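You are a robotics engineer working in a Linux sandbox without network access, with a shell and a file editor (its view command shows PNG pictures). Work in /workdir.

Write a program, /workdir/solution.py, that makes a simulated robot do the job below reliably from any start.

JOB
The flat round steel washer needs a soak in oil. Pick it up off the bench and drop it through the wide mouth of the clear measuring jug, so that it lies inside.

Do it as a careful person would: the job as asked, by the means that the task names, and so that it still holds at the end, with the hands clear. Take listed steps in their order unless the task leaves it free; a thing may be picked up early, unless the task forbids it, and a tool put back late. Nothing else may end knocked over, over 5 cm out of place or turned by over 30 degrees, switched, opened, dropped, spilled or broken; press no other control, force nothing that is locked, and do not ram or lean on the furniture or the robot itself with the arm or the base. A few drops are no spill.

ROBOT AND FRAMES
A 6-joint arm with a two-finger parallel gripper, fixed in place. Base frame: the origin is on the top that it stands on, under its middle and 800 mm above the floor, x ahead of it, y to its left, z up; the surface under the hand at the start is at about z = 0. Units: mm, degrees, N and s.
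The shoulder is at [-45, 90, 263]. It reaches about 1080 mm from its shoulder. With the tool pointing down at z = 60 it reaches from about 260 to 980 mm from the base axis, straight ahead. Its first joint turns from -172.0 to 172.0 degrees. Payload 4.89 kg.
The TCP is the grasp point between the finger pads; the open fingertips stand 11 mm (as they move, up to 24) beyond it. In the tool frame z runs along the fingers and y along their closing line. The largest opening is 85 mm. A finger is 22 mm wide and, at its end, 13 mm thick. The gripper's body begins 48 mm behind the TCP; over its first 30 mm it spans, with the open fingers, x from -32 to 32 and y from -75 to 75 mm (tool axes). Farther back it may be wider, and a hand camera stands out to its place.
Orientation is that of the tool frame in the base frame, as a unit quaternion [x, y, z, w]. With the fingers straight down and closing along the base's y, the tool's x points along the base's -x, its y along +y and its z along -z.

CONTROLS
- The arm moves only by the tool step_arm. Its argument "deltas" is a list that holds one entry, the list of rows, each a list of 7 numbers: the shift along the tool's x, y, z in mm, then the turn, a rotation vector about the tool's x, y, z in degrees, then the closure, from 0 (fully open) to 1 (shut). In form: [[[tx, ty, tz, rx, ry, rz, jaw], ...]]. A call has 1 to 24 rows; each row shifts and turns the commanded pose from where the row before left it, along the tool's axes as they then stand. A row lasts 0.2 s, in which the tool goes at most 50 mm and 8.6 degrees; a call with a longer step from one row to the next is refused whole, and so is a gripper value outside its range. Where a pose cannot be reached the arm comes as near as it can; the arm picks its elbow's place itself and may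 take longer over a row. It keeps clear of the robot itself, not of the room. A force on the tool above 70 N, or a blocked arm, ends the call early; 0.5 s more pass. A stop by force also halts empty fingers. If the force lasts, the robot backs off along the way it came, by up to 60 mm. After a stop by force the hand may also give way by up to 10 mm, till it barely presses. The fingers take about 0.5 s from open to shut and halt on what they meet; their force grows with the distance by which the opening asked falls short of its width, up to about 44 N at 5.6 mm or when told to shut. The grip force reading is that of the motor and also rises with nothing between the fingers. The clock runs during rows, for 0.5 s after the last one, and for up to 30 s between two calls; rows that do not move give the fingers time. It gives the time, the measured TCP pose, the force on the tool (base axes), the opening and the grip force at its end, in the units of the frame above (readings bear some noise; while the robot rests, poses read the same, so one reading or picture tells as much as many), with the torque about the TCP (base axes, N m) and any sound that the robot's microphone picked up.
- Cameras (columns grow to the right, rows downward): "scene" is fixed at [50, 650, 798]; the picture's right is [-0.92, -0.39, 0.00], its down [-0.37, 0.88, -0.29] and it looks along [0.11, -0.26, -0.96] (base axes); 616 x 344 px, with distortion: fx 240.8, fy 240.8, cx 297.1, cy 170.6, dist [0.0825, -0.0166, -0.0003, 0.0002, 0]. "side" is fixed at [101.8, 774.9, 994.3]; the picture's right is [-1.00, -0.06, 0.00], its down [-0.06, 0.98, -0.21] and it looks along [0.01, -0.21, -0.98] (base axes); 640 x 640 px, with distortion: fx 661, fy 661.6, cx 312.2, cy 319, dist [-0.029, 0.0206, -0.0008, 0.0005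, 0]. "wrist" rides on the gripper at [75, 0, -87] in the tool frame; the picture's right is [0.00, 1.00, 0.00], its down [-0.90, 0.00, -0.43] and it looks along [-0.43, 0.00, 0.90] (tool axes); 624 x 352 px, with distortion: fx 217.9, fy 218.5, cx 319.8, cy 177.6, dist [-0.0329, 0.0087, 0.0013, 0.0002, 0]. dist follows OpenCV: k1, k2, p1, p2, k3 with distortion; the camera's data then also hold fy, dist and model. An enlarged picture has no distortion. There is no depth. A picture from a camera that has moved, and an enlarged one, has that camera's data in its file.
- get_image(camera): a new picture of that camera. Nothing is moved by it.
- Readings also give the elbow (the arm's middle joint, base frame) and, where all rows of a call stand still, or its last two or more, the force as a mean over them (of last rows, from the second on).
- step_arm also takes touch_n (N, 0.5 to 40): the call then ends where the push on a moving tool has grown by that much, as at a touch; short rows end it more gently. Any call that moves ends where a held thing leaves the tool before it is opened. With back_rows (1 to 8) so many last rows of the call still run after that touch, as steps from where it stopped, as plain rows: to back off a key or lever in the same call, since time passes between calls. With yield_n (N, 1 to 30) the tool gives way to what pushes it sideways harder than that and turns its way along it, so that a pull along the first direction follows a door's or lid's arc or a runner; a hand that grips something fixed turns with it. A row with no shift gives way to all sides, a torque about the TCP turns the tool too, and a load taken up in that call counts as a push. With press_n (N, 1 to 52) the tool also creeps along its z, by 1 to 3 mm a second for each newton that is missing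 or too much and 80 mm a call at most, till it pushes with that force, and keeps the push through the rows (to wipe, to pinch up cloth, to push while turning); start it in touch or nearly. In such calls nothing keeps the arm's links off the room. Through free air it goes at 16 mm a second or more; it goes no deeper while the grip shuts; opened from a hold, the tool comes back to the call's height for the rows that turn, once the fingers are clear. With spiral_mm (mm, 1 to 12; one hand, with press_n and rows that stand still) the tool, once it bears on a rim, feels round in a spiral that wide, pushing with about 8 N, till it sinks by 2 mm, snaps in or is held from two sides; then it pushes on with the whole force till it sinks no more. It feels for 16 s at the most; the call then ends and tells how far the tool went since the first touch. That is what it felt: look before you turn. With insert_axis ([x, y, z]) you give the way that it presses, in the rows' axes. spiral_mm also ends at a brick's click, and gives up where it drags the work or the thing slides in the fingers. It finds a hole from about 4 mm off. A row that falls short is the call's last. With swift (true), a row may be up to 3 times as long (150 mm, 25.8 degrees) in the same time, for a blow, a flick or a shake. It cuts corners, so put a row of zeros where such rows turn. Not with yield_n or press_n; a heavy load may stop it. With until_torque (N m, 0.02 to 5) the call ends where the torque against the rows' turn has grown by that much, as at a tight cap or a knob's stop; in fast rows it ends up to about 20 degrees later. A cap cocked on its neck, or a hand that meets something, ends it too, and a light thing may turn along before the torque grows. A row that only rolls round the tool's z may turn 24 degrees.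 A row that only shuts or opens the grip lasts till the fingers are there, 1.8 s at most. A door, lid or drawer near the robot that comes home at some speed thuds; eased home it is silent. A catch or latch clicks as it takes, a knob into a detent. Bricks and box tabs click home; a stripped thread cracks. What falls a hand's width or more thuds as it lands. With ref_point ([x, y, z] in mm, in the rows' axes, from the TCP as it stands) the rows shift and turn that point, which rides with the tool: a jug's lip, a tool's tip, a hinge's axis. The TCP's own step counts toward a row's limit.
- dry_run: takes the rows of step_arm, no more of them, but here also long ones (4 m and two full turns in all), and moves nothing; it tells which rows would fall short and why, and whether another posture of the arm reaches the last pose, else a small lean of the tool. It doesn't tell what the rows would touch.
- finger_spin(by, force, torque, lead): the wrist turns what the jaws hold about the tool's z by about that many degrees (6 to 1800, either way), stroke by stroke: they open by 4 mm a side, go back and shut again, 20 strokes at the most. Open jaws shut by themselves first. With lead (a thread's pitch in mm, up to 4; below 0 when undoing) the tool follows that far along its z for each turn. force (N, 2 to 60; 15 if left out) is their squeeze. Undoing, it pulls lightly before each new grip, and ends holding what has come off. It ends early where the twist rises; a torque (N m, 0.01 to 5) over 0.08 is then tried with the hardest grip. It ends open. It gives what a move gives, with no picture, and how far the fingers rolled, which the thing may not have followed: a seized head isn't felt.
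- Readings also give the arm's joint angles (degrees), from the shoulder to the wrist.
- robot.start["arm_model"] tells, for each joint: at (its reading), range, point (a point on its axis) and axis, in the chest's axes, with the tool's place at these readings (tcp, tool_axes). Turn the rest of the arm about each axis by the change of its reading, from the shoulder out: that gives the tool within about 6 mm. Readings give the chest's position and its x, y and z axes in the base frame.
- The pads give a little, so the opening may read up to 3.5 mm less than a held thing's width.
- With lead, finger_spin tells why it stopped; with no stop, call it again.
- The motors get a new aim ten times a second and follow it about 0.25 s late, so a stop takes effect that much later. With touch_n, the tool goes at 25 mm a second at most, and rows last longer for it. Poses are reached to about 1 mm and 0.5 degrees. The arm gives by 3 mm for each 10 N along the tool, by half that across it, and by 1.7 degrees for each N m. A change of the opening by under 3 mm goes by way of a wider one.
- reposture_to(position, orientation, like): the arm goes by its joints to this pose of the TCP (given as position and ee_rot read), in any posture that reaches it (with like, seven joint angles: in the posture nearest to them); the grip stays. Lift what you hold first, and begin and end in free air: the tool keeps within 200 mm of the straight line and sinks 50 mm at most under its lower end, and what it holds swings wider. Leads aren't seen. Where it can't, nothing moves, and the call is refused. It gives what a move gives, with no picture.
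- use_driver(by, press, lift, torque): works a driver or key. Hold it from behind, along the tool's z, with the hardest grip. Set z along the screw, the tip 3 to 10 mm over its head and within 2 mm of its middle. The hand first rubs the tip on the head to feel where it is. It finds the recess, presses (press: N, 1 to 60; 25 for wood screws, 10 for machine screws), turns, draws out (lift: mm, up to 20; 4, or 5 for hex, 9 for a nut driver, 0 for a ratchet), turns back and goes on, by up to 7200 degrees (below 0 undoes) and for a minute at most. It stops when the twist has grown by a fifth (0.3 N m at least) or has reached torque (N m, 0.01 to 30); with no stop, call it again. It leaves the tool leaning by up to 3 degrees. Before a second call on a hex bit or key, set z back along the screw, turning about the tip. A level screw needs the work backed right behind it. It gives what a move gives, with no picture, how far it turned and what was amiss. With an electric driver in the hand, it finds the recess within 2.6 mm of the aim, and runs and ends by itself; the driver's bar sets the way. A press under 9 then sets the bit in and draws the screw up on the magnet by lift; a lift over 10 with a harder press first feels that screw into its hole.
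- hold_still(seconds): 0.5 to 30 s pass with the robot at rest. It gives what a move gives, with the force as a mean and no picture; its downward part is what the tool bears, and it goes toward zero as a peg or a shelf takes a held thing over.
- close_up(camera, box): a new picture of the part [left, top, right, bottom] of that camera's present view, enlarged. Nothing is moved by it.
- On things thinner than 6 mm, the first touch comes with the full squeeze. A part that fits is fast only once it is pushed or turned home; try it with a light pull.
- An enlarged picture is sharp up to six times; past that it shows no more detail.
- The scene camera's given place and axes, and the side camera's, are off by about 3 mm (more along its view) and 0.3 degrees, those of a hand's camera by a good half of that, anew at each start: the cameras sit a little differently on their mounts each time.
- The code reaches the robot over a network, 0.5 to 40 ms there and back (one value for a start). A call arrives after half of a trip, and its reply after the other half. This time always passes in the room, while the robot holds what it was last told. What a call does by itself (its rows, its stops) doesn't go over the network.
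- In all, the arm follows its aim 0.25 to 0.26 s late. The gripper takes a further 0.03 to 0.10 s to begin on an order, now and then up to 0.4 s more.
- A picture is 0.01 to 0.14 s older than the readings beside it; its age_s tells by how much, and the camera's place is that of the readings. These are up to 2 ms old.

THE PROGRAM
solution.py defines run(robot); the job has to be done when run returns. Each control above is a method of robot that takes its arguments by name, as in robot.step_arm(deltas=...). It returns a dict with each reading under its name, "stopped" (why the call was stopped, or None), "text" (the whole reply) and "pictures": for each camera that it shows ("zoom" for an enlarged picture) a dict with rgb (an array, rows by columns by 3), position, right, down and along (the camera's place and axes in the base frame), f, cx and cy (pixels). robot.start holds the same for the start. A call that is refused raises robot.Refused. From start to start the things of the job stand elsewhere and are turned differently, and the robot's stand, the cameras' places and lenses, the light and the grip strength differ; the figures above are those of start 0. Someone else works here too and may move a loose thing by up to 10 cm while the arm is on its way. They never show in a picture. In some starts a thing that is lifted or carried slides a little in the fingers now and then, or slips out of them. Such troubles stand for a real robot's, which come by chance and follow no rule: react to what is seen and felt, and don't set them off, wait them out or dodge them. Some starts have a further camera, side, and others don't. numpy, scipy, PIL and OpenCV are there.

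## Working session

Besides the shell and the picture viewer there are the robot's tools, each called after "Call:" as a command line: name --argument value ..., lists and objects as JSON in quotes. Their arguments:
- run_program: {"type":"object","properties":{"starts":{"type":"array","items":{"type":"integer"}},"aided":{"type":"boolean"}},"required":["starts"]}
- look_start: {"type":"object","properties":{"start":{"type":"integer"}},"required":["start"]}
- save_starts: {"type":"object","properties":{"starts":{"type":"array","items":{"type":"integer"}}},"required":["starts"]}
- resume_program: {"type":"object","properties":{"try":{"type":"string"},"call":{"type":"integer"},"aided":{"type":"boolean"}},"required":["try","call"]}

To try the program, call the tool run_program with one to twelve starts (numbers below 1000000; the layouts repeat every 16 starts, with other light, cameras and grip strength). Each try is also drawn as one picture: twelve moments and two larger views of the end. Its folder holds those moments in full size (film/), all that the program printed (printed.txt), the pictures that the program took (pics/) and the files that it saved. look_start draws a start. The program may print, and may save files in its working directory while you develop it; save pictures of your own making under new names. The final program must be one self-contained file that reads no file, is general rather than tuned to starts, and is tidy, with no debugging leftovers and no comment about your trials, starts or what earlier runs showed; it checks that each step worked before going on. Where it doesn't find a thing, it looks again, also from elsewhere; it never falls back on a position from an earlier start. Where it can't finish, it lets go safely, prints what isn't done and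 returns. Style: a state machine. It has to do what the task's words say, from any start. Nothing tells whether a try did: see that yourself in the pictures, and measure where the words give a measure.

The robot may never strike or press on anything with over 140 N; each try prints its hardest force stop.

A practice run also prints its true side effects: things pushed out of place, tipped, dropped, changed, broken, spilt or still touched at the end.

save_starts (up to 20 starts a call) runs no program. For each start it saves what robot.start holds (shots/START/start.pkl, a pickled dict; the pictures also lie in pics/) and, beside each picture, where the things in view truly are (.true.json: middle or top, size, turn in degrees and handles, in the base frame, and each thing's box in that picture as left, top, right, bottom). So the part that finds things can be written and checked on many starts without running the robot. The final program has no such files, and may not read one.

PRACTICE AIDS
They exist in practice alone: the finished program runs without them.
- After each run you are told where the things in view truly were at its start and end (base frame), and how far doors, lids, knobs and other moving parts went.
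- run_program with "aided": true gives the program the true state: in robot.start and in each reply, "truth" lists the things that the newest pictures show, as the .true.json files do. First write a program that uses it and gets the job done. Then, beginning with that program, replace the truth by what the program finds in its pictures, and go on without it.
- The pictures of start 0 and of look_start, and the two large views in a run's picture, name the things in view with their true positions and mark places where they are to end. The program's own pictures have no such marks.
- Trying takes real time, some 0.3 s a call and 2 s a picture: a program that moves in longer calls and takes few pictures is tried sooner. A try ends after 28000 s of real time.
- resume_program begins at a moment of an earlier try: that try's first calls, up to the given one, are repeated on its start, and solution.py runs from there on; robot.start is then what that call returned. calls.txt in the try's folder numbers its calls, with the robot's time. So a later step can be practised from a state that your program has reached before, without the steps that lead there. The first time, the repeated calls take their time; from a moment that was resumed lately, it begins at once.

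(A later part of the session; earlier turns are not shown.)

Call:
run_program --starts '[0,1,2,3,4,5,6,7,8,9,10,11]' --aided true

```text
start 0: the program ran to its end; ended at 49 s after 61 calls; force stops 0; side effects: none; picture: runs/003_start0/film.png
truly, at the start (base frame, mm): washer middle [-4.0, 626.0, 1.0], turned 160.0 degrees; measuring jug middle [220.0, 818.0, 73.0], turned 12.0 degrees; lid thumb screw middle [315.0, 485.0, 69.0], turned -94.0 degrees; module lid middle [265.0, 570.0, 70.0], turned -94.0 degrees; lid thumb screw middle [327.0, 647.0, 69.0], turned -94.0 degrees; lid thumb screw middle [204.0, 493.0, 69.0], turned -94.0 degrees; lid thumb screw middle [215.0, 655.0, 69.0], turned -94.0 degrees; electronic module middle [253.0, 571.0, 30.0], turned -94.0 degrees; ink pad middle [510.0, 485.0, 8.0], turned -90.0 degrees; lid thumb screw middle [532.0, 748.0, 69.0], turned -66.0 degrees; red nest clamp middle [310.0, 121.0, 222.0], turned to 95.0 degrees (shut -2.0, open 95.0)
truly, at the end (base frame, mm): washer middle [91.0, 794.0, 12.0], turned 122.0 degrees; measuring jug middle [220.0, 818.0, 73.0], turned 12.0 degrees; lid thumb screw middle [215.0, 655.0, 69.0], turned -94.0 degrees; lid thumb screw middle [327.0, 647.0, 69.0], turned -94.0 degrees; module lid middle [265.0, 570.0, 70.0], turned -94.0 degrees; electronic module middle [253.0, 571.0, 30.0], turned -94.0 degrees; bolt middle [75.0, 550.0, 9.0], turned -90.0 degrees; lid thumb screw middle [204.0, 493.0, 69.0], turned -94.0 degrees; lid thumb screw middle [466.0, 896.0, 69.0], turned -66.0 degrees; lid thumb screw middle [315.0, 485.0, 69.0], turned -94.0 degrees; lid thumb screw middle [532.0, 748.0, 69.0], turned -66.0 degrees; module lid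 middle [550.0, 845.0, 70.0], turned -66.0 degrees; left bench drawer middle [70.0, 550.0, -125.0], slid to 0.0 (shut 0.0, open 360.0); electronic module middle [539.0, 840.0, 30.0], turned -66.0 degrees
truly, parts that move: red nest clamp turns from -2 (shut) to 95 (open) degrees: 95 at the start, 95 to 95 on the way, 95 at the end; left bench drawer slides from 0 (shut) to 360 (open) mm: 0 at the start, 0 to 0 on the way, 0 at the end
s far along as the tool got ['stopped in row 7'] []
grip 1 22.8 [-22.2, 623.4, 23.9] [0.0, -0.2, 1.1] 0.0 31.8 stopped in row 1: the held thing left the tool; the commanded pose is now the measured one ['stopped in row 1'] []
go [-22. 626.  61.] 23.9 [-21.0, 625.8, 60.6] [-0.1, 0.0, -0.6] 0.0 31.7 None [] []
  moved lift washer [-22.0, 626.0, 1.0] [-52.0, 626.0, 1.0] 0
go [-52. 626. 330.] 25.8 [-52.5, 626.3, 332.7] [-0.5, 0.1, -0.4] 85.3 0.0 None [] []
go [-52. 626. 200.] 27.1 [-54.7, 625.8, 199.1] [-0.1, -1.1, -0.1] 85.3 0.1 None [] []
go [-52. 626. 200.] 28.4 [-51.4, 626.1, 199.8] [0.5, 0.0, -0.1] 33.8 0.0 None [] []
go [-52. 626.  61.] 29.7 [-52.6, 625.5, 60.8] [0.1, 0.9, 0.8] 33.8 0.1 None [] []
go [-52. 626.  32.] 30.4 [-51.1, 626.6, 32.3] [0.2, 0.5, -0.5] 33.8 0.1 None [] []
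go [-52. 626.  16.] 32.4 [-50.6, 626.2, 23.1] [-0.4, -0.2, 0.7] 33.8 0.0 stopped in row 7: the force on the tool changed by as much as was asked; the commanded pose now lies on the row's line, as far along as the tool got ['stopped in row 7'] []
grip 1 33.7 [-50.2, 626.0, 25.7] [1.9, -2.0, 6.2] 0.2 34.4 None [] []
go [-52. 626.  61.] 34.8 [-53.0, 625.4, 58.4] [1.0, 0.4, -0.6] 0.2 34.6 None [] []
  moved lift washer [-52.0, 626.0, 1.0] [-71.0, 626.0, 1.0] 0
go [-71. 626. 330.] 36.7 [-70.8, 625.0, 330.4] [0.2, 0.6, 0.1] 85.1 0.1 None [] []
go [-71. 626. 200.] 38.0 [-71.3, 626.2, 198.2] [-0.2, 0.1, 0.6] 85.1 0.1 None [] []
go [-71. 626. 200.] 38.8 [-71.4, 626.1, 200.6] [0.1, -0.4, -0.7] 33.9 0.0 None [] []
go [-71. 626.  61.] 40.1 [-69.4, 626.2, 62.2] [0.1, 0.0, -0.3] 33.9 0.0 None [] []
go [-71. 626.  32.] 40.8 [-70.8, 627.5, 32.2] [-0.9, 0.5, 0.5] 33.9 0.1 None [] []
go [-71. 626.  16.] 42.9 [-72.0, 625.9, 23.2] [-0.7, 0.0, 0.6] 33.9 0.1 stopped in row 8: the force on the tool changed by as much as was asked; the commanded pose now lies on the row's line, as far along as the tool got ['stopped in row 8'] []
grip 1 43.8 [-71.8, 625.8, 24.3] [0.6, -0.2, 0.9] 24.1 44.0 None [] []
go [-71. 626.  61.] 44.9 [-72.3, 627.4, 59.8] [0.3, -0.5, -0.8] 24.1 43.4 None [] []
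  moved lift washer [-71.0, 626.0, 1.0] [-72.0, 627.0, 37.0] 0
go [-71. 626. 220.] 46.7 [-69.9, 623.2, 221.6] [-0.3, 0.2, 0.3] 24.1 43.9 None [] []
go [206.3 815.1 220. ] 49.4 [164.2, 785.7, 216.1] [-0.7, 0.4, -0.7] 0.0 35.4 stopped in row 12: the held thing left the tool; the commanded pose is now the measured one ['heard', 'stopped in row 12'] ['heard: thud']
  moved j220 washer [-72.0, 627.0, 37.0] [91.0, 794.0, 12.0] 90

start 1: the program ran to its end; ended at 57 s after 68 calls; force stops 2, the hardest at 87 N; side effects: jug is still touched; picture: runs/003_start1/film.png
truly, at the start (base frame, mm): washer middle [-20.0, 744.0, 1.0], turned 11.0 degrees; measuring jug middle [118.0, 785.0, 73.0], turned -114.0 degrees; lid thumb screw middle [277.0, 547.0, 69.0], turned -94.0 degrees; lid thumb screw middle [165.0, 555.0, 69.0], turned -94.0 degrees; module lid middle [215.0, 470.0, 70.0], turned -94.0 degrees; lid thumb screw middle [265.0, 385.0, 69.0], turned -94.0 degrees; lid thumb screw middle [482.0, 648.0, 69.0], turned -66.0 degrees; lid thumb screw middle [154.0, 393.0, 69.0], turned -94.0 degrees; electronic module middle [203.0, 471.0, 30.0], turned -94.0 degrees; lid thumb screw middle [416.0, 796.0, 69.0], turned -66.0 degrees; module lid middle [500.0, 745.0, 70.0], turned -66.0 degrees; ink pad middle [460.0, 385.0, 8.0], turned -90.0 degrees; electronic module middle [489.0, 740.0, 30.0], turned -66.0 degrees; lid thumb screw middle [584.0, 694.0, 69.0], turned -66.0 degrees
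truly, at the end (base frame, mm): washer middle [62.0, 803.0, 5.0], turned 155.0 degrees; measuring jug middle [94.0, 793.0, 73.0], turned -106.0 degrees; bolt middle [-10.0, 571.0, 9.0], turned -90.0 degrees; lid thumb screw middle [165.0, 555.0, 69.0], turned -94.0 degrees; lid thumb screw middle [277.0, 547.0, 69.0], turned -94.0 degrees; electronic module middle [203.0, 471.0, 30.0], turned -94.0 degrees; module lid middle [215.0, 470.0, 70.0], turned -94.0 degrees; left bench drawer middle [20.0, 450.0, -125.0], slid to 0.0 (shut 0.0, open 360.0); electronic module middle [489.0, 740.0, 30.0], turned -66.0 degrees; lid thumb screw middle [154.0, 393.0, 69.0], turned -94.0 degrees; module lid middle [500.0, 745.0, 70.0], turned -66.0 degrees; lid thumb screw middle [482.0, 648.0, 69.0], turned -66.0 degrees
truly, parts that move: left bench drawer slides from 0 (shut) to 360 (open) mm: 0 at the start, 0 to 0 on the way, 0 at the end
 790.7, 24.5] [0.1, -0.1, 1.9] 23.5 42.2 None [] []
go [-104.  790.   61.] 35.3 [-104.0, 788.9, 60.1] [-0.2, -0.2, -0.8] 23.5 42.6 None [] []
  moved lift washer [-104.0, 790.0, 1.0] [-104.0, 788.0, 37.0] 0
go [-104.  790.  220.] 37.0 [-103.5, 790.7, 219.1] [0.0, 0.5, -0.5] 23.5 43.0 None [] []
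go [123.7 797.8 220. ] 39.4 [123.7, 797.6, 221.3] [0.3, 0.0, 0.3] 23.5 42.9 None [] []
  moved j220 washer [-104.0, 788.0, 37.0] [124.0, 797.0, 198.0] 0
go [123.7 797.8 220. ] 40.1 [123.6, 797.8, 219.9] [0.0, 0.2, 0.0] 23.5 42.6 None [] []
go [123.7 797.8 135. ] 42.9 [123.2, 797.2, 168.2] [0.1, 0.0, 0.6] 0.0 33.8 stopped in row 7: the held thing left the tool; the commanded pose is now the measured one ['heard', 'stopped in row 7'] ['heard: thud']
  moved j135 washer [124.0, 797.0, 198.0] [95.0, 800.0, 5.0] 0
go [123.7 797.8 220. ] 43.9 [123.8, 797.1, 220.7] [-0.5, 0.7, 0.1] 0.0 33.6 None [] []
go [ 95. 800. 330.] 45.0 [94.9, 799.6, 330.2] [-0.1, -0.2, -1.0] 85.3 0.0 None [] []
go [ 95. 800. 200.] 46.3 [95.2, 801.6, 199.2] [0.9, -0.9, 0.9] 85.3 0.1 None [] []
go [ 95. 800. 200.] 47.5 [95.0, 799.4, 199.8] [-1.0, 0.1, 0.6] 34.3 0.1 None [] []
go [ 95. 800.  65.] 49.5 [88.5, 805.8, 165.8] [-0.9, 0.9, 4.7] 38.2 1.1 stopped in row 4: the force on the tool passed its limit at 87 N (the readings are from after the stop); the commanded pose is now the measured one ['stops so far', 'stopped in row 4'] []
  moved w60 washer [95.0, 800.0, 5.0] [83.0, 804.0, 5.0] 0
  moved w60 measuring jug [118.0, 785.0, 73.0] [110.0, 790.0, 73.0] 0
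go [ 83. 804.  36.] 50.5 [82.0, 812.1, 160.7] [-1.4, 2.8, 6.2] 38.2 1.2 stopped in row 3: the force on the tool passed its limit at 80 N (the readings are from after the stop); the commanded pose is now the measured one ['stops so far', 'stopped in row 3'] []
go [ 83. 804.  20.] 54.6 [82.0, 811.7, 161.3] [-0.3, 0.0, 0.2] 33.9 0.1 stopped in row 3: the force on the tool changed by as much as was asked; the commanded pose now lies on the row's line, as far along as the tool got ['stops so far', 'stopped in row 3'] []
  moved touch washer [83.0, 804.0, 5.0] [70.0, 802.0, 5.0] 0
  moved touch measuring jug [110.0, 790.0, 73.0] [101.0, 791.0, 73.0] 0
grip 1 55.5 [81.9, 811.7, 161.3] [0.7, 0.5, 0.2] 0.0 34.6 None ['stops so far'] []
go [ 83. 804.  65.] 57.4 [83.5, 803.3, 65.5] [0.4, 0.2, 0.1] 0.0 34.5 None ['stops so far'] []
  moved lift washer [70.0, 802.0, 5.0] [62.0, 803.0, 5.0] 0
  moved lift measuring jug [101.0, 791.0, 73.0] [94.0, 793.0, 73.0] 0

start 2: the program ran to its end; ended at 35 s after 40 calls; force stops 0; side effects: none; picture: runs/003_start2/film.png
truly, at the start (base frame, mm): washer middle [345.0, 405.0, 1.0], turned 115.0 degrees; measuring jug middle [700.0, 312.0, 73.0], turned 80.0 degrees; lid thumb screw middle [544.0, 240.0, 69.0], turned -139.0 degrees; lid thumb screw middle [422.0, 134.0, 69.0], turned -139.0 degrees
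truly, at the end (base frame, mm): washer middle [697.0, 299.0, 5.0], turned 74.0 degrees; measuring jug middle [700.0, 312.0, 73.0], turned 80.0 degrees; lid thumb screw middle [618.0, 156.0, 69.0], turned -139.0 degrees; lid thumb screw middle [544.0, 240.0, 69.0], turned -139.0 degrees; lid thumb screw middle [892.0, 234.0, 69.0], turned -111.0 degrees; module lid middle [520.0, 145.0, 70.0], turned -139.0 degrees; lid thumb screw middle [834.0, 82.0, 69.0], turned -111.0 degrees; electronic module middle [512.0, 154.0, 30.0], turned -139.0 degrees; module lid middle [916.0, 138.0, 70.0], turned -111.0 degrees; electronic module middle [904.0, 142.0, 30.0], turned -111.0 degrees; lid thumb screw middle [997.0, 194.0, 69.0], turned -111.0 degrees; lid thumb screw middle [495.0, 50.0, 69.0], turned -139.0 degrees; lid thumb screw middle [422.0, 134.0, 69.0], turned -139.0 degrees; lid thumb screw middle [939.0, 42.0, 69.0], turned -111.0 degrees; ink pad middle [633.0, -88.0, 8.0], turned -135.0 degrees
truly, parts that move: left bench drawer slides from 0 (shut) to 360 (open) mm: 0 at the start, 0 to 0 on the way, 0 at the end
.1 None [] []
go [345. 405. 330.] 3.1 [346.6, 405.1, 329.7] [0.9, 0.1, -0.2] 85.3 0.0 None [] []
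go [345. 405. 200.] 4.5 [343.7, 405.3, 200.1] [0.6, 0.0, 1.0] 85.3 0.1 None [] []
go [345. 405. 200.] 5.2 [345.4, 405.1, 199.9] [0.1, 0.7, 0.3] 33.9 0.1 None [] []
go [345. 405.  61.] 6.5 [345.0, 404.3, 61.2] [0.6, 0.7, 0.0] 33.9 0.2 None [] []
go [345. 405.  32.] 7.2 [343.6, 405.7, 31.8] [-0.5, 0.4, 0.8] 33.9 0.0 None [] []
go [345. 405.  16.] 9.5 [344.8, 404.9, 23.2] [-0.2, -0.4, 0.5] 33.9 0.1 stopped in row 9: the force on the tool changed by as much as was asked; the commanded pose now lies on the row's line, as far along as the tool got ['stopped in row 9'] []
  moved touch washer [345.0, 405.0, 1.0] [387.0, 436.0, 1.0] 0
grip 1 10.4 [344.7, 404.5, 23.8] [-0.5, 0.5, 1.5] 0.0 26.2 None [] []
go [345. 405.  61.] 11.7 [344.6, 405.3, 60.5] [-0.5, -0.7, 0.5] 0.0 25.6 None [] []
go [387. 436. 330.] 13.8 [387.1, 435.9, 330.0] [0.1, -0.1, -0.3] 85.2 0.1 None [] []
go [387. 436. 200.] 15.1 [388.0, 436.2, 198.5] [1.2, -0.1, -0.4] 85.2 0.3 None [] []
go [387. 436. 200.] 16.4 [386.7, 436.0, 201.2] [0.6, 0.4, -0.9] 33.5 0.1 None [] []
go [387. 436.  61.] 17.6 [387.2, 435.7, 60.7] [-0.3, -0.5, -0.2] 33.5 0.0 None [] []
go [387. 436.  32.] 18.4 [386.1, 436.9, 31.8] [0.3, -0.2, -0.3] 33.5 0.1 None [] []
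go [387. 436.  16.] 20.7 [387.5, 436.5, 23.1] [0.7, -0.6, 0.4] 33.5 0.0 stopped in row 9: the force on the tool changed by as much as was asked; the commanded pose now lies on the row's line, as far along as the tool got ['stopped in row 9'] []
grip 1 21.9 [387.7, 436.5, 24.0] [0.5, -0.1, 2.7] 23.9 33.7 None [] []
go [387. 436.  61.] 22.9 [386.8, 435.0, 60.1] [-0.2, 0.0, -0.4] 23.9 33.9 None [] []
  moved lift washer [387.0, 436.0, 1.0] [386.0, 434.0, 38.0] 0
go [387. 436. 220.] 24.9 [387.2, 436.0, 219.7] [0.1, 0.0, 0.1] 23.9 33.9 None [] []
go [697.6 298.2 220. ] 27.8 [696.8, 298.1, 219.1] [-0.3, 0.0, -0.3] 23.9 34.1 None [] []
  moved j220 washer [386.0, 434.0, 38.0] [695.0, 297.0, 197.0] 0
go [697.6 298.2 220. ] 28.5 [697.3, 298.3, 219.9] [0.1, -0.3, -0.2] 23.9 34.3 None [] []
go [697.6 298.2 135. ] 32.4 [698.3, 299.0, 136.3] [-0.9, 0.6, 0.4] 23.9 33.5 None [] []
  moved j135 washer [695.0, 297.0, 197.0] [697.0, 298.0, 114.0] 0
grip 0.6 33.5 [698.3, 299.2, 136.3] [0.7, -0.1, 0.2] 33.7 0.1 None ['heard'] ['heard: thud']
go [697.6 298.2 220. ] 34.6 [697.3, 298.4, 219.4] [0.3, -0.2, -0.2] 33.7 0.1 None [] []
  moved after washer [697.0, 298.0, 114.0] [697.0, 299.0, 5.0] 0

start 3: the program ran to its end; ended at 38 s after 43 calls; force stops 0; side effects: none; picture: runs/003_start3/film.png
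truly, at the start (base frame, mm): washer middle [56.0, 450.0, 1.0], turned 45.0 degrees; measuring jug middle [265.0, 754.0, 73.0], turned 171.0 degrees; red nest clamp middle [310.0, 71.0, 222.0], turned to 95.0 degrees (shut -2.0, open 95.0); bench scale tare button middle [472.0, 188.0, 19.0], slid to -0.0 (shut 0.0, open 2.0); lid thumb screw middle [315.0, 435.0, 69.0], turned -94.0 degrees; bench scale middle [560.0, 250.0, 9.0], turned -90.0 degrees
truly, at the end (base frame, mm): washer middle [277.0, 752.0, 5.0], turned 5.0 degrees; measuring jug middle [265.0, 754.0, 73.0], turned 171.0 degrees; lid thumb screw middle [215.0, 605.0, 69.0], turned -94.0 degrees; lid thumb screw middle [327.0, 597.0, 69.0], turned -94.0 degrees; lid thumb screw middle [466.0, 846.0, 69.0], turned -66.0 degrees; module lid middle [265.0, 520.0, 70.0], turned -94.0 degrees; lid thumb screw middle [532.0, 698.0, 69.0], turned -66.0 degrees; electronic module middle [253.0, 521.0, 30.0], turned -94.0 degrees; module lid middle [550.0, 795.0, 70.0], turned -66.0 degrees; electronic module middle [539.0, 790.0, 30.0], turned -66.0 degrees; lid thumb screw middle [204.0, 443.0, 69.0], turned -94.0 degrees; lid thumb screw middle [315.0, 435.0, 69.0], turned -94.0 degrees; lid thumb screw middle [568.0, 892.0, 69.0], turned -66.0 degrees; lid thumb screw middle [634.0, 744.0, 69.0], turned -66.0 degrees; bolt middle [8.0, 500.0, 9.0], turned -90.0 degrees; ink pad middle [510.0, 435.0, 8.0], turned -90.0 degrees
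truly, parts that move: red nest clamp turns from -2 (shut) to 95 (open) degrees: 95 at the start, 95 to 95 on the way, 95 at the end; bench scale tare button slides from 0 (shut) to 2 (open) mm: -0 at the start, -0 to -0 on the way, -0 at the end; left bench drawer slides from 0 (shut) to 360 (open) mm: 0 at the start, 0 to 0 on the way, 0 at the end
 []
go [ 56. 450.  32.] 8.6 [57.4, 451.2, 32.1] [-0.5, -0.3, 0.2] 33.9 0.2 None [] []
go [ 56. 450.  16.] 10.4 [55.9, 451.1, 23.1] [-0.2, 0.4, 0.5] 33.9 0.1 stopped in row 7: the force on the tool changed by as much as was asked; the commanded pose now lies on the row's line, as far along as the tool got ['stopped in row 7'] []
grip 1 11.4 [55.8, 450.7, 24.0] [-0.6, 1.5, 3.4] 23.7 24.1 None [] []
go [ 56. 450.  61.] 12.5 [56.5, 449.3, 59.7] [-0.8, -0.2, 0.0] 23.7 24.0 None [] []
  moved lift washer [56.0, 450.0, 1.0] [56.0, 448.0, 37.0] 0
go [ 56. 450. 220.] 14.3 [55.6, 449.6, 219.6] [1.1, 0.2, 0.6] 23.7 24.0 None [] []
go [278.8 751.8 220. ] 16.4 [164.9, 596.2, 219.7] [0.1, 0.3, -1.0] 0.0 19.3 stopped in row 8: the held thing left the tool; the commanded pose is now the measured one ['heard', 'stopped in row 8'] ['heard: thud']
  moved j220 washer [56.0, 448.0, 37.0] [96.0, 506.0, 1.0] 0
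go [ 96. 506. 330.] 17.7 [96.8, 504.7, 330.3] [0.7, 0.5, -0.3] 85.0 0.1 None [] []
go [ 96. 506. 200.] 19.1 [95.6, 506.8, 199.7] [-1.2, 0.3, 0.8] 85.0 0.0 None [] []
go [ 96. 506. 200.] 20.4 [95.7, 505.7, 200.4] [-0.2, 0.7, -0.2] 33.7 0.0 None [] []
go [ 96. 506.  61.] 21.8 [94.0, 507.7, 60.2] [0.7, -0.6, -0.3] 33.7 0.0 None [] []
go [ 96. 506.  32.] 22.5 [96.4, 504.8, 32.4] [0.1, -1.1, 0.0] 33.7 0.1 None [] []
go [ 96. 506.  16.] 24.7 [96.3, 505.5, 23.3] [-0.7, 0.8, 0.4] 33.7 0.1 stopped in row 8: the force on the tool changed by as much as was asked; the commanded pose now lies on the row's line, as far along as the tool got ['stopped in row 8'] []
grip 1 25.7 [96.5, 505.5, 24.1] [0.2, -1.2, 2.1] 24.1 23.8 None [] []
go [ 96. 506.  61.] 26.8 [96.1, 505.5, 60.0] [-0.9, 0.1, 0.3] 24.1 23.3 None [] []
  moved lift washer [96.0, 506.0, 1.0] [96.0, 506.0, 37.0] 0
go [ 96. 506. 220.] 28.6 [94.1, 506.5, 220.6] [0.4, -0.1, 0.8] 24.1 24.4 None [] []
go [278.8 751.8 220. ] 31.3 [282.8, 750.3, 219.8] [0.5, -0.5, -0.4] 24.1 23.5 None [] []
  moved j220 washer [96.0, 506.0, 37.0] [283.0, 750.0, 197.0] 0
go [278.8 751.8 220. ] 32.1 [279.2, 752.3, 220.5] [1.0, -0.8, 0.2] 24.1 23.5 None [] []
go [278.8 751.8 135. ] 36.0 [277.3, 751.7, 134.6] [-0.2, -0.1, 0.1] 24.1 23.9 None [] []
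  moved j135 washer [283.0, 750.0, 197.0] [277.0, 752.0, 112.0] 0
grip 0.6 37.2 [277.3, 751.7, 134.6] [1.0, 0.8, 0.1] 34.0 0.0 None ['heard'] ['heard: thud']
go [278.8 751.8 220. ] 38.4 [279.3, 750.8, 222.3] [-0.3, -0.1, 0.0] 33.8 0.2 None [] []
  moved after washer [277.0, 752.0, 112.0] [277.0, 752.0, 5.0] 0

start 4: the program ran to its end; ended at 46 s after 54 calls; force stops 1, the hardest at 70 N; side effects: none; picture: runs/003_start4/film.png
truly, at the start (base frame, mm): washer middle [358.0, 488.0, 1.0], turned -147.0 degrees; measuring jug middle [712.0, 504.0, 73.0], turned 114.0 degrees; lid thumb screw middle [422.0, 205.0, 69.0], turned -139.0 degrees; lid thumb screw middle [544.0, 311.0, 69.0], turned -139.0 degrees; bolt middle [414.0, 429.0, 9.0], turned -135.0 degrees; module lid middle [520.0, 216.0, 70.0], turned -139.0 degrees; lid thumb screw middle [495.0, 120.0, 69.0], turned -139.0 degrees; electronic module middle [512.0, 225.0, 30.0], turned -139.0 degrees
truly, at the end (base frame, mm): washer middle [717.0, 491.0, 5.0], turned -160.0 degrees; measuring jug middle [712.0, 504.0, 73.0], turned 114.0 degrees; lid thumb screw middle [544.0, 311.0, 69.0], turned -139.0 degrees; lid thumb screw middle [892.0, 304.0, 69.0], turned -111.0 degrees; lid thumb screw middle [618.0, 227.0, 69.0], turned -139.0 degrees; module lid middle [520.0, 216.0, 70.0], turned -139.0 degrees; bolt middle [414.0, 429.0, 9.0], turned -135.0 degrees; module lid middle [916.0, 209.0, 70.0], turned -111.0 degrees; lid thumb screw middle [834.0, 153.0, 69.0], turned -111.0 degrees; lid thumb screw middle [997.0, 264.0, 69.0], turned -111.0 degrees; electronic module middle [904.0, 213.0, 30.0], turned -111.0 degrees; electronic module middle [512.0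, 225.0, 30.0], turned -139.0 degrees; lid thumb screw middle [422.0, 205.0, 69.0], turned -139.0 degrees
truly, parts that move: left bench drawer slides from 0 (shut) to 360 (open) mm: 0 at the start, 0 to 0 on the way, 0 at the end
9.3 [363.0, 483.0, 31.9] [-0.5, 0.2, -0.6] 34.3 0.0 None ['stops so far'] []
go [363. 483.  16.] 21.4 [362.4, 482.7, 23.1] [-0.5, 1.5, 0.4] 34.3 0.0 stopped in row 8: the force on the tool changed by as much as was asked; the commanded pose now lies on the row's line, as far along as the tool got ['stops so far', 'stopped in row 8'] []
grip 1 22.3 [362.5, 482.4, 24.3] [-0.5, -1.0, 2.8] 23.5 38.7 None ['stops so far'] []
go [363. 483.  61.] 23.4 [363.1, 483.0, 38.9] [1.3, 0.0, 0.2] 0.0 29.4 stopped in row 3: the held thing left the tool; the commanded pose is now the measured one ['stops so far', 'stopped in row 3'] []
  moved lift washer [363.0, 483.0, 1.0] [359.0, 487.0, 1.0] 0
go [359. 487. 330.] 25.6 [358.9, 485.5, 329.9] [-1.0, 0.3, 0.3] 85.4 0.1 None ['stops so far'] []
go [359. 487. 200.] 27.0 [359.3, 486.7, 200.0] [1.2, 0.4, 0.2] 85.4 0.5 None ['stops so far'] []
go [359. 487. 200.] 28.2 [359.4, 487.0, 199.3] [0.4, -0.1, 0.2] 34.0 0.1 None ['stops so far'] []
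go [359. 487.  61.] 29.5 [359.4, 488.1, 61.9] [0.5, -0.5, 0.8] 34.0 0.0 None ['stops so far'] []
go [359. 487.  32.] 30.4 [357.5, 486.7, 30.8] [-0.1, 0.3, -0.3] 34.0 0.1 None ['stops so far'] []
go [359. 487.  16.] 32.4 [359.3, 486.6, 23.2] [-0.1, -0.6, -0.4] 34.0 0.0 stopped in row 8: the force on the tool changed by as much as was asked; the commanded pose now lies on the row's line, as far along as the tool got ['stops so far', 'stopped in row 8'] []
grip 1 33.3 [359.2, 487.0, 24.1] [-0.1, 1.0, 2.9] 23.4 38.3 None ['stops so far'] []
go [359. 487.  61.] 34.4 [358.9, 486.7, 59.7] [0.0, 0.2, -1.2] 23.4 39.3 None ['stops so far'] []
  moved lift washer [359.0, 487.0, 1.0] [359.0, 486.0, 37.0] 0
go [359. 487. 220.] 36.1 [357.9, 486.8, 220.3] [0.6, -0.5, 0.2] 23.4 38.5 None ['stops so far'] []
go [717.7 491.2 220. ] 39.1 [719.1, 490.8, 220.4] [-0.2, -0.8, -1.0] 23.4 38.3 None ['stops so far'] []
  moved j220 washer [359.0, 486.0, 37.0] [719.0, 491.0, 198.0] 0
go [717.7 491.2 220. ] 39.8 [717.6, 490.9, 220.3] [0.1, 0.2, 0.9] 23.4 38.9 None ['stops so far'] []
go [717.7 491.2 135. ] 43.7 [717.3, 491.6, 134.3] [0.2, 0.2, -0.2] 23.4 39.0 None ['stops so far'] []
  moved j135 washer [719.0, 491.0, 198.0] [717.0, 491.0, 112.0] 0
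grip 0.6 44.8 [717.4, 491.5, 134.4] [-0.3, -0.3, -0.7] 34.3 0.1 None ['heard', 'stops so far'] ['heard: thud']
go [717.7 491.2 220. ] 45.9 [717.5, 491.3, 220.4] [-0.3, -0.8, 0.2] 34.3 0.0 None ['stops so far'] []
  moved after washer [717.0, 491.0, 112.0] [717.0, 491.0, 5.0] 0

start 5: the program ran to its end; ended at 59 s after 65 calls; force stops 2, the hardest at 89 N; side effects: jug was pushed out of place; picture: runs/003_start5/film.png
truly, at the start (base frame, mm): washer middle [370.0, 524.0, 1.0], turned 47.0 degrees; measuring jug middle [744.0, 539.0, 73.0], turned 89.0 degrees; lid thumb screw middle [422.0, 205.0, 69.0], turned -139.0 degrees; module lid middle [520.0, 216.0, 70.0], turned -139.0 degrees; lid thumb screw middle [495.0, 120.0, 69.0], turned -139.0 degrees; lid thumb screw middle [544.0, 311.0, 69.0], turned -139.0 degrees; lid thumb screw middle [618.0, 227.0, 69.0], turned -139.0 degrees; electronic module middle [512.0, 225.0, 30.0], turned -139.0 degrees
truly, at the end (base frame, mm): washer middle [877.0, 459.0, 5.0], turned -55.0 degrees; measuring jug middle [876.0, 479.0, 73.0], turned 65.0 degrees; lid thumb screw middle [892.0, 304.0, 69.0], turned -111.0 degrees; module lid middle [916.0, 209.0, 70.0], turned -111.0 degrees; electronic module middle [905.0, 213.0, 30.0], turned -111.0 degrees; lid thumb screw middle [834.0, 153.0, 69.0], turned -111.0 degrees; lid thumb screw middle [618.0, 227.0, 69.0], turned -139.0 degrees; lid thumb screw middle [544.0, 311.0, 69.0], turned -139.0 degrees; module lid middle [520.0, 216.0, 70.0], turned -139.0 degrees; electronic module middle [512.0, 225.0, 30.0], turned -139.0 degrees
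truly, parts that move: left bench drawer slides from 0 (shut) to 360 (open) mm: 0 at the start, 0 to 0 on the way, 0 at the end
.0] 179
  moved w60 measuring jug [809.0, 509.0, 206.0] [814.0, 504.0, 201.0] 1
go [849. 482. 166.] 40.1 [828.7, 489.9, 190.7] [1.3, -0.6, 0.5] 30.4 0.1 None ['out of reach, approached as far as the arm can', 'stops so far'] []
go [849. 482. 150.] 45.9 [840.4, 482.4, 162.5] [0.5, 0.0, -0.6] 30.4 0.1 None ['stops so far'] []
  moved touch washer [849.0, 482.0, 135.0] [867.0, 471.0, 98.0] 178
  moved touch measuring jug [814.0, 504.0, 201.0] [832.0, 492.0, 164.0] 2
grip 1 47.2 [840.3, 482.4, 162.9] [0.0, 0.5, 0.5] 0.1 27.9 None ['heard', 'stops so far'] ['heard: thud']
go [849. 482. 195.] 48.6 [840.4, 482.3, 162.9] [-0.1, 0.0, -0.2] 0.1 27.6 None ['out of reach, approached as far as the arm can', 'stops so far'] []
  moved lift washer [867.0, 471.0, 98.0] [888.0, 465.0, 5.0] 180
  moved lift measuring jug [832.0, 492.0, 164.0] [879.0, 484.0, 73.0] 0
go [888. 465. 330.] 49.9 [840.9, 480.7, 167.5] [0.1, -0.2, 0.5] 85.5 0.0 None ['out of reach, approached as far as the arm can', 'stops so far'] []
  moved w330 washer [888.0, 465.0, 5.0] [875.0, 461.0, 5.0] 180
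  moved w330 measuring jug [879.0, 484.0, 73.0] [873.0, 481.0, 73.0] 0
go [888. 465. 200.] 50.7 [842.1, 479.7, 168.6] [0.9, 0.1, 0.0] 85.5 0.1 None ['out of reach, approached as far as the arm can', 'stops so far'] []
go [875. 461. 200.] 52.0 [844.1, 477.1, 171.1] [-0.1, -0.1, 0.1] 33.9 0.1 None ['out of reach, approached as far as the arm can', 'stops so far'] []
go [875. 461.  65.] 53.3 [860.0, 468.2, 125.8] [-4.3, -0.9, 25.1] 37.6 9.0 None ['out of reach, approached as far as the arm can', 'stops so far'] []
  moved w60 washer [875.0, 461.0, 5.0] [878.0, 462.0, 5.0] 180
  moved w60 measuring jug [873.0, 481.0, 73.0] [877.0, 481.0, 73.0] 0
go [878. 462.  36.] 54.9 [864.3, 462.5, 83.9] [-1.2, -0.9, 4.0] 32.6 0.0 None ['out of reach, approached as far as the arm can', 'stops so far'] []
go [878. 462.  20.] 56.9 [863.9, 462.3, 83.8] [0.3, -0.3, 1.8] 32.1 0.1 stopped in row 2: the force on the tool changed by as much as was asked; the commanded pose now lies on the row's line, as far along as the tool got ['stops so far', 'stopped in row 2'] []
  moved touch washer [878.0, 462.0, 5.0] [877.0, 459.0, 5.0] 180
  moved touch measuring jug [877.0, 481.0, 73.0] [876.0, 479.0, 73.0] 0
grip 1 58.1 [862.9, 462.2, 83.8] [-0.2, -0.7, 0.7] 0.0 30.2 None ['stops so far'] []
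go [878. 462.  65.] 58.8 [864.9, 461.8, 80.3] [0.0, 0.7, -0.4] 0.0 29.7 None ['out of reach, approached as far as the arm can', 'stops so far'] []

start 6: the program ran to its end; ended at 69 s after 74 calls; force stops 4, the hardest at 99 N; side effects: jug was pushed out of place; picture: runs/003_start6/film.png
truly, at the start (base frame, mm): washer middle [30.0, 850.0, 1.0], turned 91.0 degrees; measuring jug middle [305.0, 821.0, 73.0], turned 107.0 degrees
truly, at the end (base frame, mm): washer middle [231.0, 822.0, 1.0], turned 161.0 degrees; measuring jug middle [379.0, 787.0, 73.0], turned 103.0 degrees; lid thumb screw middle [327.0, 647.0, 69.0], turned -94.0 degrees; lid thumb screw middle [466.0, 896.0, 69.0], turned -66.0 degrees; lid thumb screw middle [215.0, 655.0, 69.0], turned -94.0 degrees; lid thumb screw middle [532.0, 748.0, 69.0], turned -66.0 degrees; module lid middle [550.0, 845.0, 70.0], turned -66.0 degrees; module lid middle [265.0, 570.0, 70.0], turned -94.0 degrees; electronic module middle [539.0, 840.0, 30.0], turned -66.0 degrees; electronic module middle [253.0, 571.0, 30.0], turned -94.0 degrees; lid thumb screw middle [568.0, 942.0, 69.0], turned -66.0 degrees; lid thumb screw middle [634.0, 794.0, 69.0], turned -66.0 degrees; lid thumb screw middle [315.0, 485.0, 69.0], turned -94.0 degrees; lid thumb screw middle [204.0, 493.0, 69.0], turned -94.0 degrees; ink pad middle [510.0, 485.0, 8.0], turned -90.0 degrees; bolt middle [40.0, 604.0, 9.0], turned -90.0 degrees
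truly, parts that move: left bench drawer slides from 0 (shut) to 360 (open) mm: 0 at the start, 0 to 0 on the way, 0 at the end
jug [297.0, 825.0, 72.0] [299.0, 821.0, 73.0] 0
go [231. 822. 200.] 44.5 [231.8, 823.7, 200.2] [-0.7, -0.1, 0.1] 85.3 0.0 None ['stops so far'] []
go [231. 822. 200.] 45.8 [230.7, 822.3, 201.4] [-0.1, 0.3, 0.2] 34.6 0.0 None ['stops so far'] []
go [231. 822.  61.] 47.3 [229.2, 826.8, 99.4] [1.0, 0.4, 5.8] 47.2 7.7 stopped in row 4: the force on the tool passed its limit at 70 N (the readings are from after the stop); the commanded pose is now the measured one ['stops so far', 'stopped in row 4'] []
  moved w60 measuring jug [299.0, 821.0, 73.0] [280.0, 825.0, 79.0] 11
go [231. 822.  32.] 48.4 [224.3, 831.6, 91.4] [-0.6, 0.2, 4.3] 50.0 9.3 stopped in row 2: the force on the tool passed its limit at 80 N (the readings are from after the stop); the commanded pose is now the measured one ['stops so far', 'stopped in row 2'] []
go [231. 822.  16.] 51.5 [224.1, 832.1, 91.6] [1.1, 0.4, 2.5] 50.1 7.9 stopped in row 2: the force on the tool changed by as much as was asked; the commanded pose now lies on the row's line, as far along as the tool got ['stops so far', 'stopped in row 2'] []
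  moved touch measuring jug [280.0, 825.0, 79.0] [285.0, 828.0, 82.0] 24
grip 1 57.1 [224.1, 832.1, 91.8] [0.0, 0.2, 2.2] 50.1 7.7 None ['stops so far'] []
go [231. 822.  61.] 58.8 [229.7, 822.3, 60.8] [-1.4, 0.9, 3.1] 58.2 6.5 None ['stops so far'] []
  moved lift measuring jug [285.0, 828.0, 82.0] [298.0, 816.0, 79.0] 44
go [231. 822. 220.] 59.8 [231.1, 823.6, 82.7] [-1.3, 0.9, 2.7] 41.0 15.7 stopped in row 3: the held thing left the tool; the commanded pose is now the measured one ['stops so far', 'stopped in row 3'] []
go [300.7 802.3 220. ] 61.5 [300.8, 800.6, 216.8] [-0.4, -0.4, -3.5] 32.6 17.6 None ['stops so far'] []
  moved j220 measuring jug [298.0, 816.0, 79.0] [338.0, 800.0, 147.0] 4
go [341.1 786.4 220. ] 62.5 [341.5, 787.4, 220.0] [0.4, 0.3, -1.7] 32.6 17.6 None ['stops so far'] []
go [341.1 786.4 135. ] 66.6 [341.4, 786.7, 144.1] [0.4, 0.1, -0.9] 32.6 17.2 stopped in row 9: the force on the tool changed by as much as was asked; the commanded pose now lies on the row's line, as far along as the tool got ['stops so far', 'stopped in row 9'] []
  moved j135 measuring jug [338.0, 800.0, 147.0] [380.0, 786.0, 75.0] 3
grip 0.6 68.1 [341.4, 786.8, 144.1] [0.2, 0.4, 0.2] 34.7 0.0 None ['stops so far'] []
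go [341.1 786.4 220. ] 69.0 [339.9, 785.6, 219.5] [0.0, -0.6, -0.6] 34.0 0.1 None ['stops so far'] []
  moved after measuring jug [380.0, 786.0, 75.0] [379.0, 787.0, 73.0] 0

start 7: the program ran to its end; ended at 25 s after 26 calls; force stops 0; side effects: none; picture: runs/003_start7/film.png
truly, at the start (base frame, mm): washer middle [-15.0, 719.0, 1.0], turned 38.0 degrees; measuring jug middle [167.0, 782.0, 73.0], turned -66.0 degrees; lid thumb screw middle [203.0, 443.0, 69.0], turned -94.0 degrees; module lid middle [265.0, 520.0, 70.0], turned -94.0 degrees; lid thumb screw middle [215.0, 605.0, 69.0], turned -94.0 degrees; lid thumb screw middle [315.0, 435.0, 69.0], turned -94.0 degrees; electronic module middle [253.0, 521.0, 30.0], turned -94.0 degrees; lid thumb screw middle [327.0, 597.0, 69.0], turned -94.0 degrees; bolt middle [-90.0, 500.0, 9.0], turned -90.0 degrees; red nest clamp middle [310.0, 71.0, 222.0], turned to 95.0 degrees (shut -2.0, open 95.0)
truly, at the end (base frame, mm): washer middle [162.0, 793.0, 5.0], turned 28.0 degrees; measuring jug middle [167.0, 782.0, 73.0], turned -66.0 degrees; lid thumb screw middle [215.0, 605.0, 69.0], turned -94.0 degrees; lid thumb screw middle [327.0, 597.0, 69.0], turned -94.0 degrees; module lid middle [265.0, 520.0, 70.0], turned -94.0 degrees; lid thumb screw middle [466.0, 846.0, 69.0], turned -66.0 degrees; electronic module middle [253.0, 521.0, 30.0], turned -94.0 degrees; lid thumb screw middle [203.0, 443.0, 69.0], turned -94.0 degrees; lid thumb screw middle [532.0, 698.0, 69.0], turned -66.0 degrees; module lid middle [550.0, 795.0, 70.0], turned -66.0 degrees; lid thumb screw middle [315.0, 435.0, 69.0], turned -94.0 degrees; electronic module middle [539.0, 790.0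, 30.0], turned -66.0 degrees; bolt middle [-90.0, 500.0, 9.0], turned -90.0 degrees; lid thumb screw middle [568.0, 892.0, 69.0], turned -66.0 degrees
truly, parts that move: red nest clamp turns from -2 (shut) to 95 (open) degrees: 95 at the start, 95 to 95 on the way, 95 at the end; left bench drawer slides from 0 (shut) to 360 (open) mm: 0 at the start, 0 to 0 on the way, 0 at the end
go [125.4 463.3 430. ] 2.6 [124.8, 463.8, 430.7] [0.3, -0.2, 0.1] 85.3 0.0 None [] []
go [-15. 719. 330.] 5.0 [-15.1, 718.9, 327.7] [1.0, 0.3, -0.4] 85.3 0.1 None [] []
go [-15. 719. 200.] 6.4 [-15.1, 719.2, 200.8] [-0.3, 0.2, 0.2] 85.3 0.0 None [] []
go [-15. 719. 200.] 7.7 [-14.8, 718.4, 200.6] [-0.2, -0.3, 0.0] 33.9 0.0 None [] []
go [-15. 719.  61.] 9.1 [-15.6, 719.1, 59.3] [-0.3, 1.0, 0.4] 34.5 0.0 None [] []
go [-15. 719.  32.] 9.8 [-13.7, 719.4, 32.6] [-0.3, -0.6, 0.0] 34.2 0.1 None [] []
go [-15. 719.  16.] 12.2 [-14.2, 719.6, 23.3] [0.1, -0.3, -0.3] 34.2 0.1 stopped in row 9: the force on the tool changed by as much as was asked; the commanded pose now lies on the row's line, as far along as the tool got ['stopped in row 9'] []
grip 1 13.2 [-14.2, 719.6, 24.3] [0.6, 0.7, 2.6] 23.4 42.8 None [] []
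go [-15. 719.  61.] 14.4 [-15.0, 718.6, 61.3] [-0.5, 0.4, -0.7] 23.4 42.9 None [] []
  moved lift washer [-15.0, 719.0, 1.0] [-15.0, 718.0, 38.0] 1
go [-15. 719. 220.] 16.2 [-14.4, 717.5, 216.4] [0.2, -0.8, 0.2] 23.4 42.8 None [] []
go [161.3 794.8 220. ] 18.3 [160.3, 796.8, 223.8] [0.4, -0.9, -0.3] 23.4 42.9 None [] []
  moved j220 washer [-15.0, 718.0, 38.0] [160.0, 796.0, 201.0] 0
go [161.3 794.8 220. ] 19.1 [160.9, 794.9, 219.5] [-0.8, 1.3, -0.2] 23.4 42.4 None [] []
go [161.3 794.8 135. ] 23.0 [162.6, 794.0, 134.1] [0.8, -0.1, 0.0] 23.4 43.2 None [] []
  moved j135 washer [160.0, 796.0, 201.0] [162.0, 793.0, 111.0] 0
grip 0.6 24.2 [162.6, 794.0, 134.1] [-0.1, -1.4, 0.0] 33.9 0.0 None ['heard'] ['heard: thud']
go [161.3 794.8 220. ] 25.4 [161.3, 794.9, 218.6] [0.5, 0.8, -0.5] 33.9 0.1 None [] []
  moved after washer [162.0, 793.0, 111.0] [162.0, 793.0, 5.0] 0

start 8: the program ran to its end; ended at 62 s after 68 calls; force stops 0; side effects: none; picture: runs/003_start8/film.png
truly, at the start (base frame, mm): washer middle [149.0, 861.0, 1.0], turned 104.0 degrees; measuring jug middle [230.0, 707.0, 73.0], turned 9.0 degrees; lid thumb screw middle [215.0, 605.0, 69.0], turned -94.0 degrees; lid thumb screw middle [203.0, 443.0, 69.0], turned -94.0 degrees; module lid middle [265.0, 520.0, 70.0], turned -94.0 degrees; lid thumb screw middle [327.0, 597.0, 69.0], turned -94.0 degrees
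truly, at the end (base frame, mm): washer middle [215.0, 706.0, 5.0], turned 88.0 degrees; measuring jug middle [230.0, 707.0, 73.0], turned 9.0 degrees; lid thumb screw middle [215.0, 605.0, 69.0], turned -94.0 degrees; lid thumb screw middle [327.0, 597.0, 69.0], turned -94.0 degrees; module lid middle [265.0, 520.0, 70.0], turned -94.0 degrees; electronic module middle [253.0, 521.0, 30.0], turned -94.0 degrees; bolt middle [40.0, 600.0, 9.0], turned -90.0 degrees; lid thumb screw middle [203.0, 443.0, 69.0], turned -94.0 degrees; lid thumb screw middle [466.0, 846.0, 69.0], turned -66.0 degrees; lid thumb screw middle [315.0, 435.0, 69.0], turned -94.0 degrees; lid thumb screw middle [532.0, 698.0, 69.0], turned -66.0 degrees; module lid middle [550.0, 795.0, 70.0], turned -66.0 degrees; electronic module middle [539.0, 790.0, 30.0], turned -66.0 degrees; lid thumb screw middle [568.0, 892.0, 69.0], turned -66.0 degrees; ink pad middle [510.0, 435.0, 8.0], turned -90.0 degrees; lid thumb screw middle [634.0, 744.0, 69.0], turned -66.0 degrees
 200.] 31.1 [143.5, 863.7, 201.8] [-0.5, -0.2, 0.2] 85.3 0.1 None [] []
go [143. 864. 200.] 31.9 [142.0, 863.7, 199.9] [-0.7, -0.9, -0.9] 34.0 0.1 None [] []
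go [143. 864.  61.] 33.2 [143.6, 864.5, 59.3] [0.1, -1.0, 0.1] 34.0 0.2 None [] []
go [143. 864.  32.] 34.0 [143.1, 863.6, 32.8] [0.0, 0.2, 0.1] 34.0 0.0 None [] []
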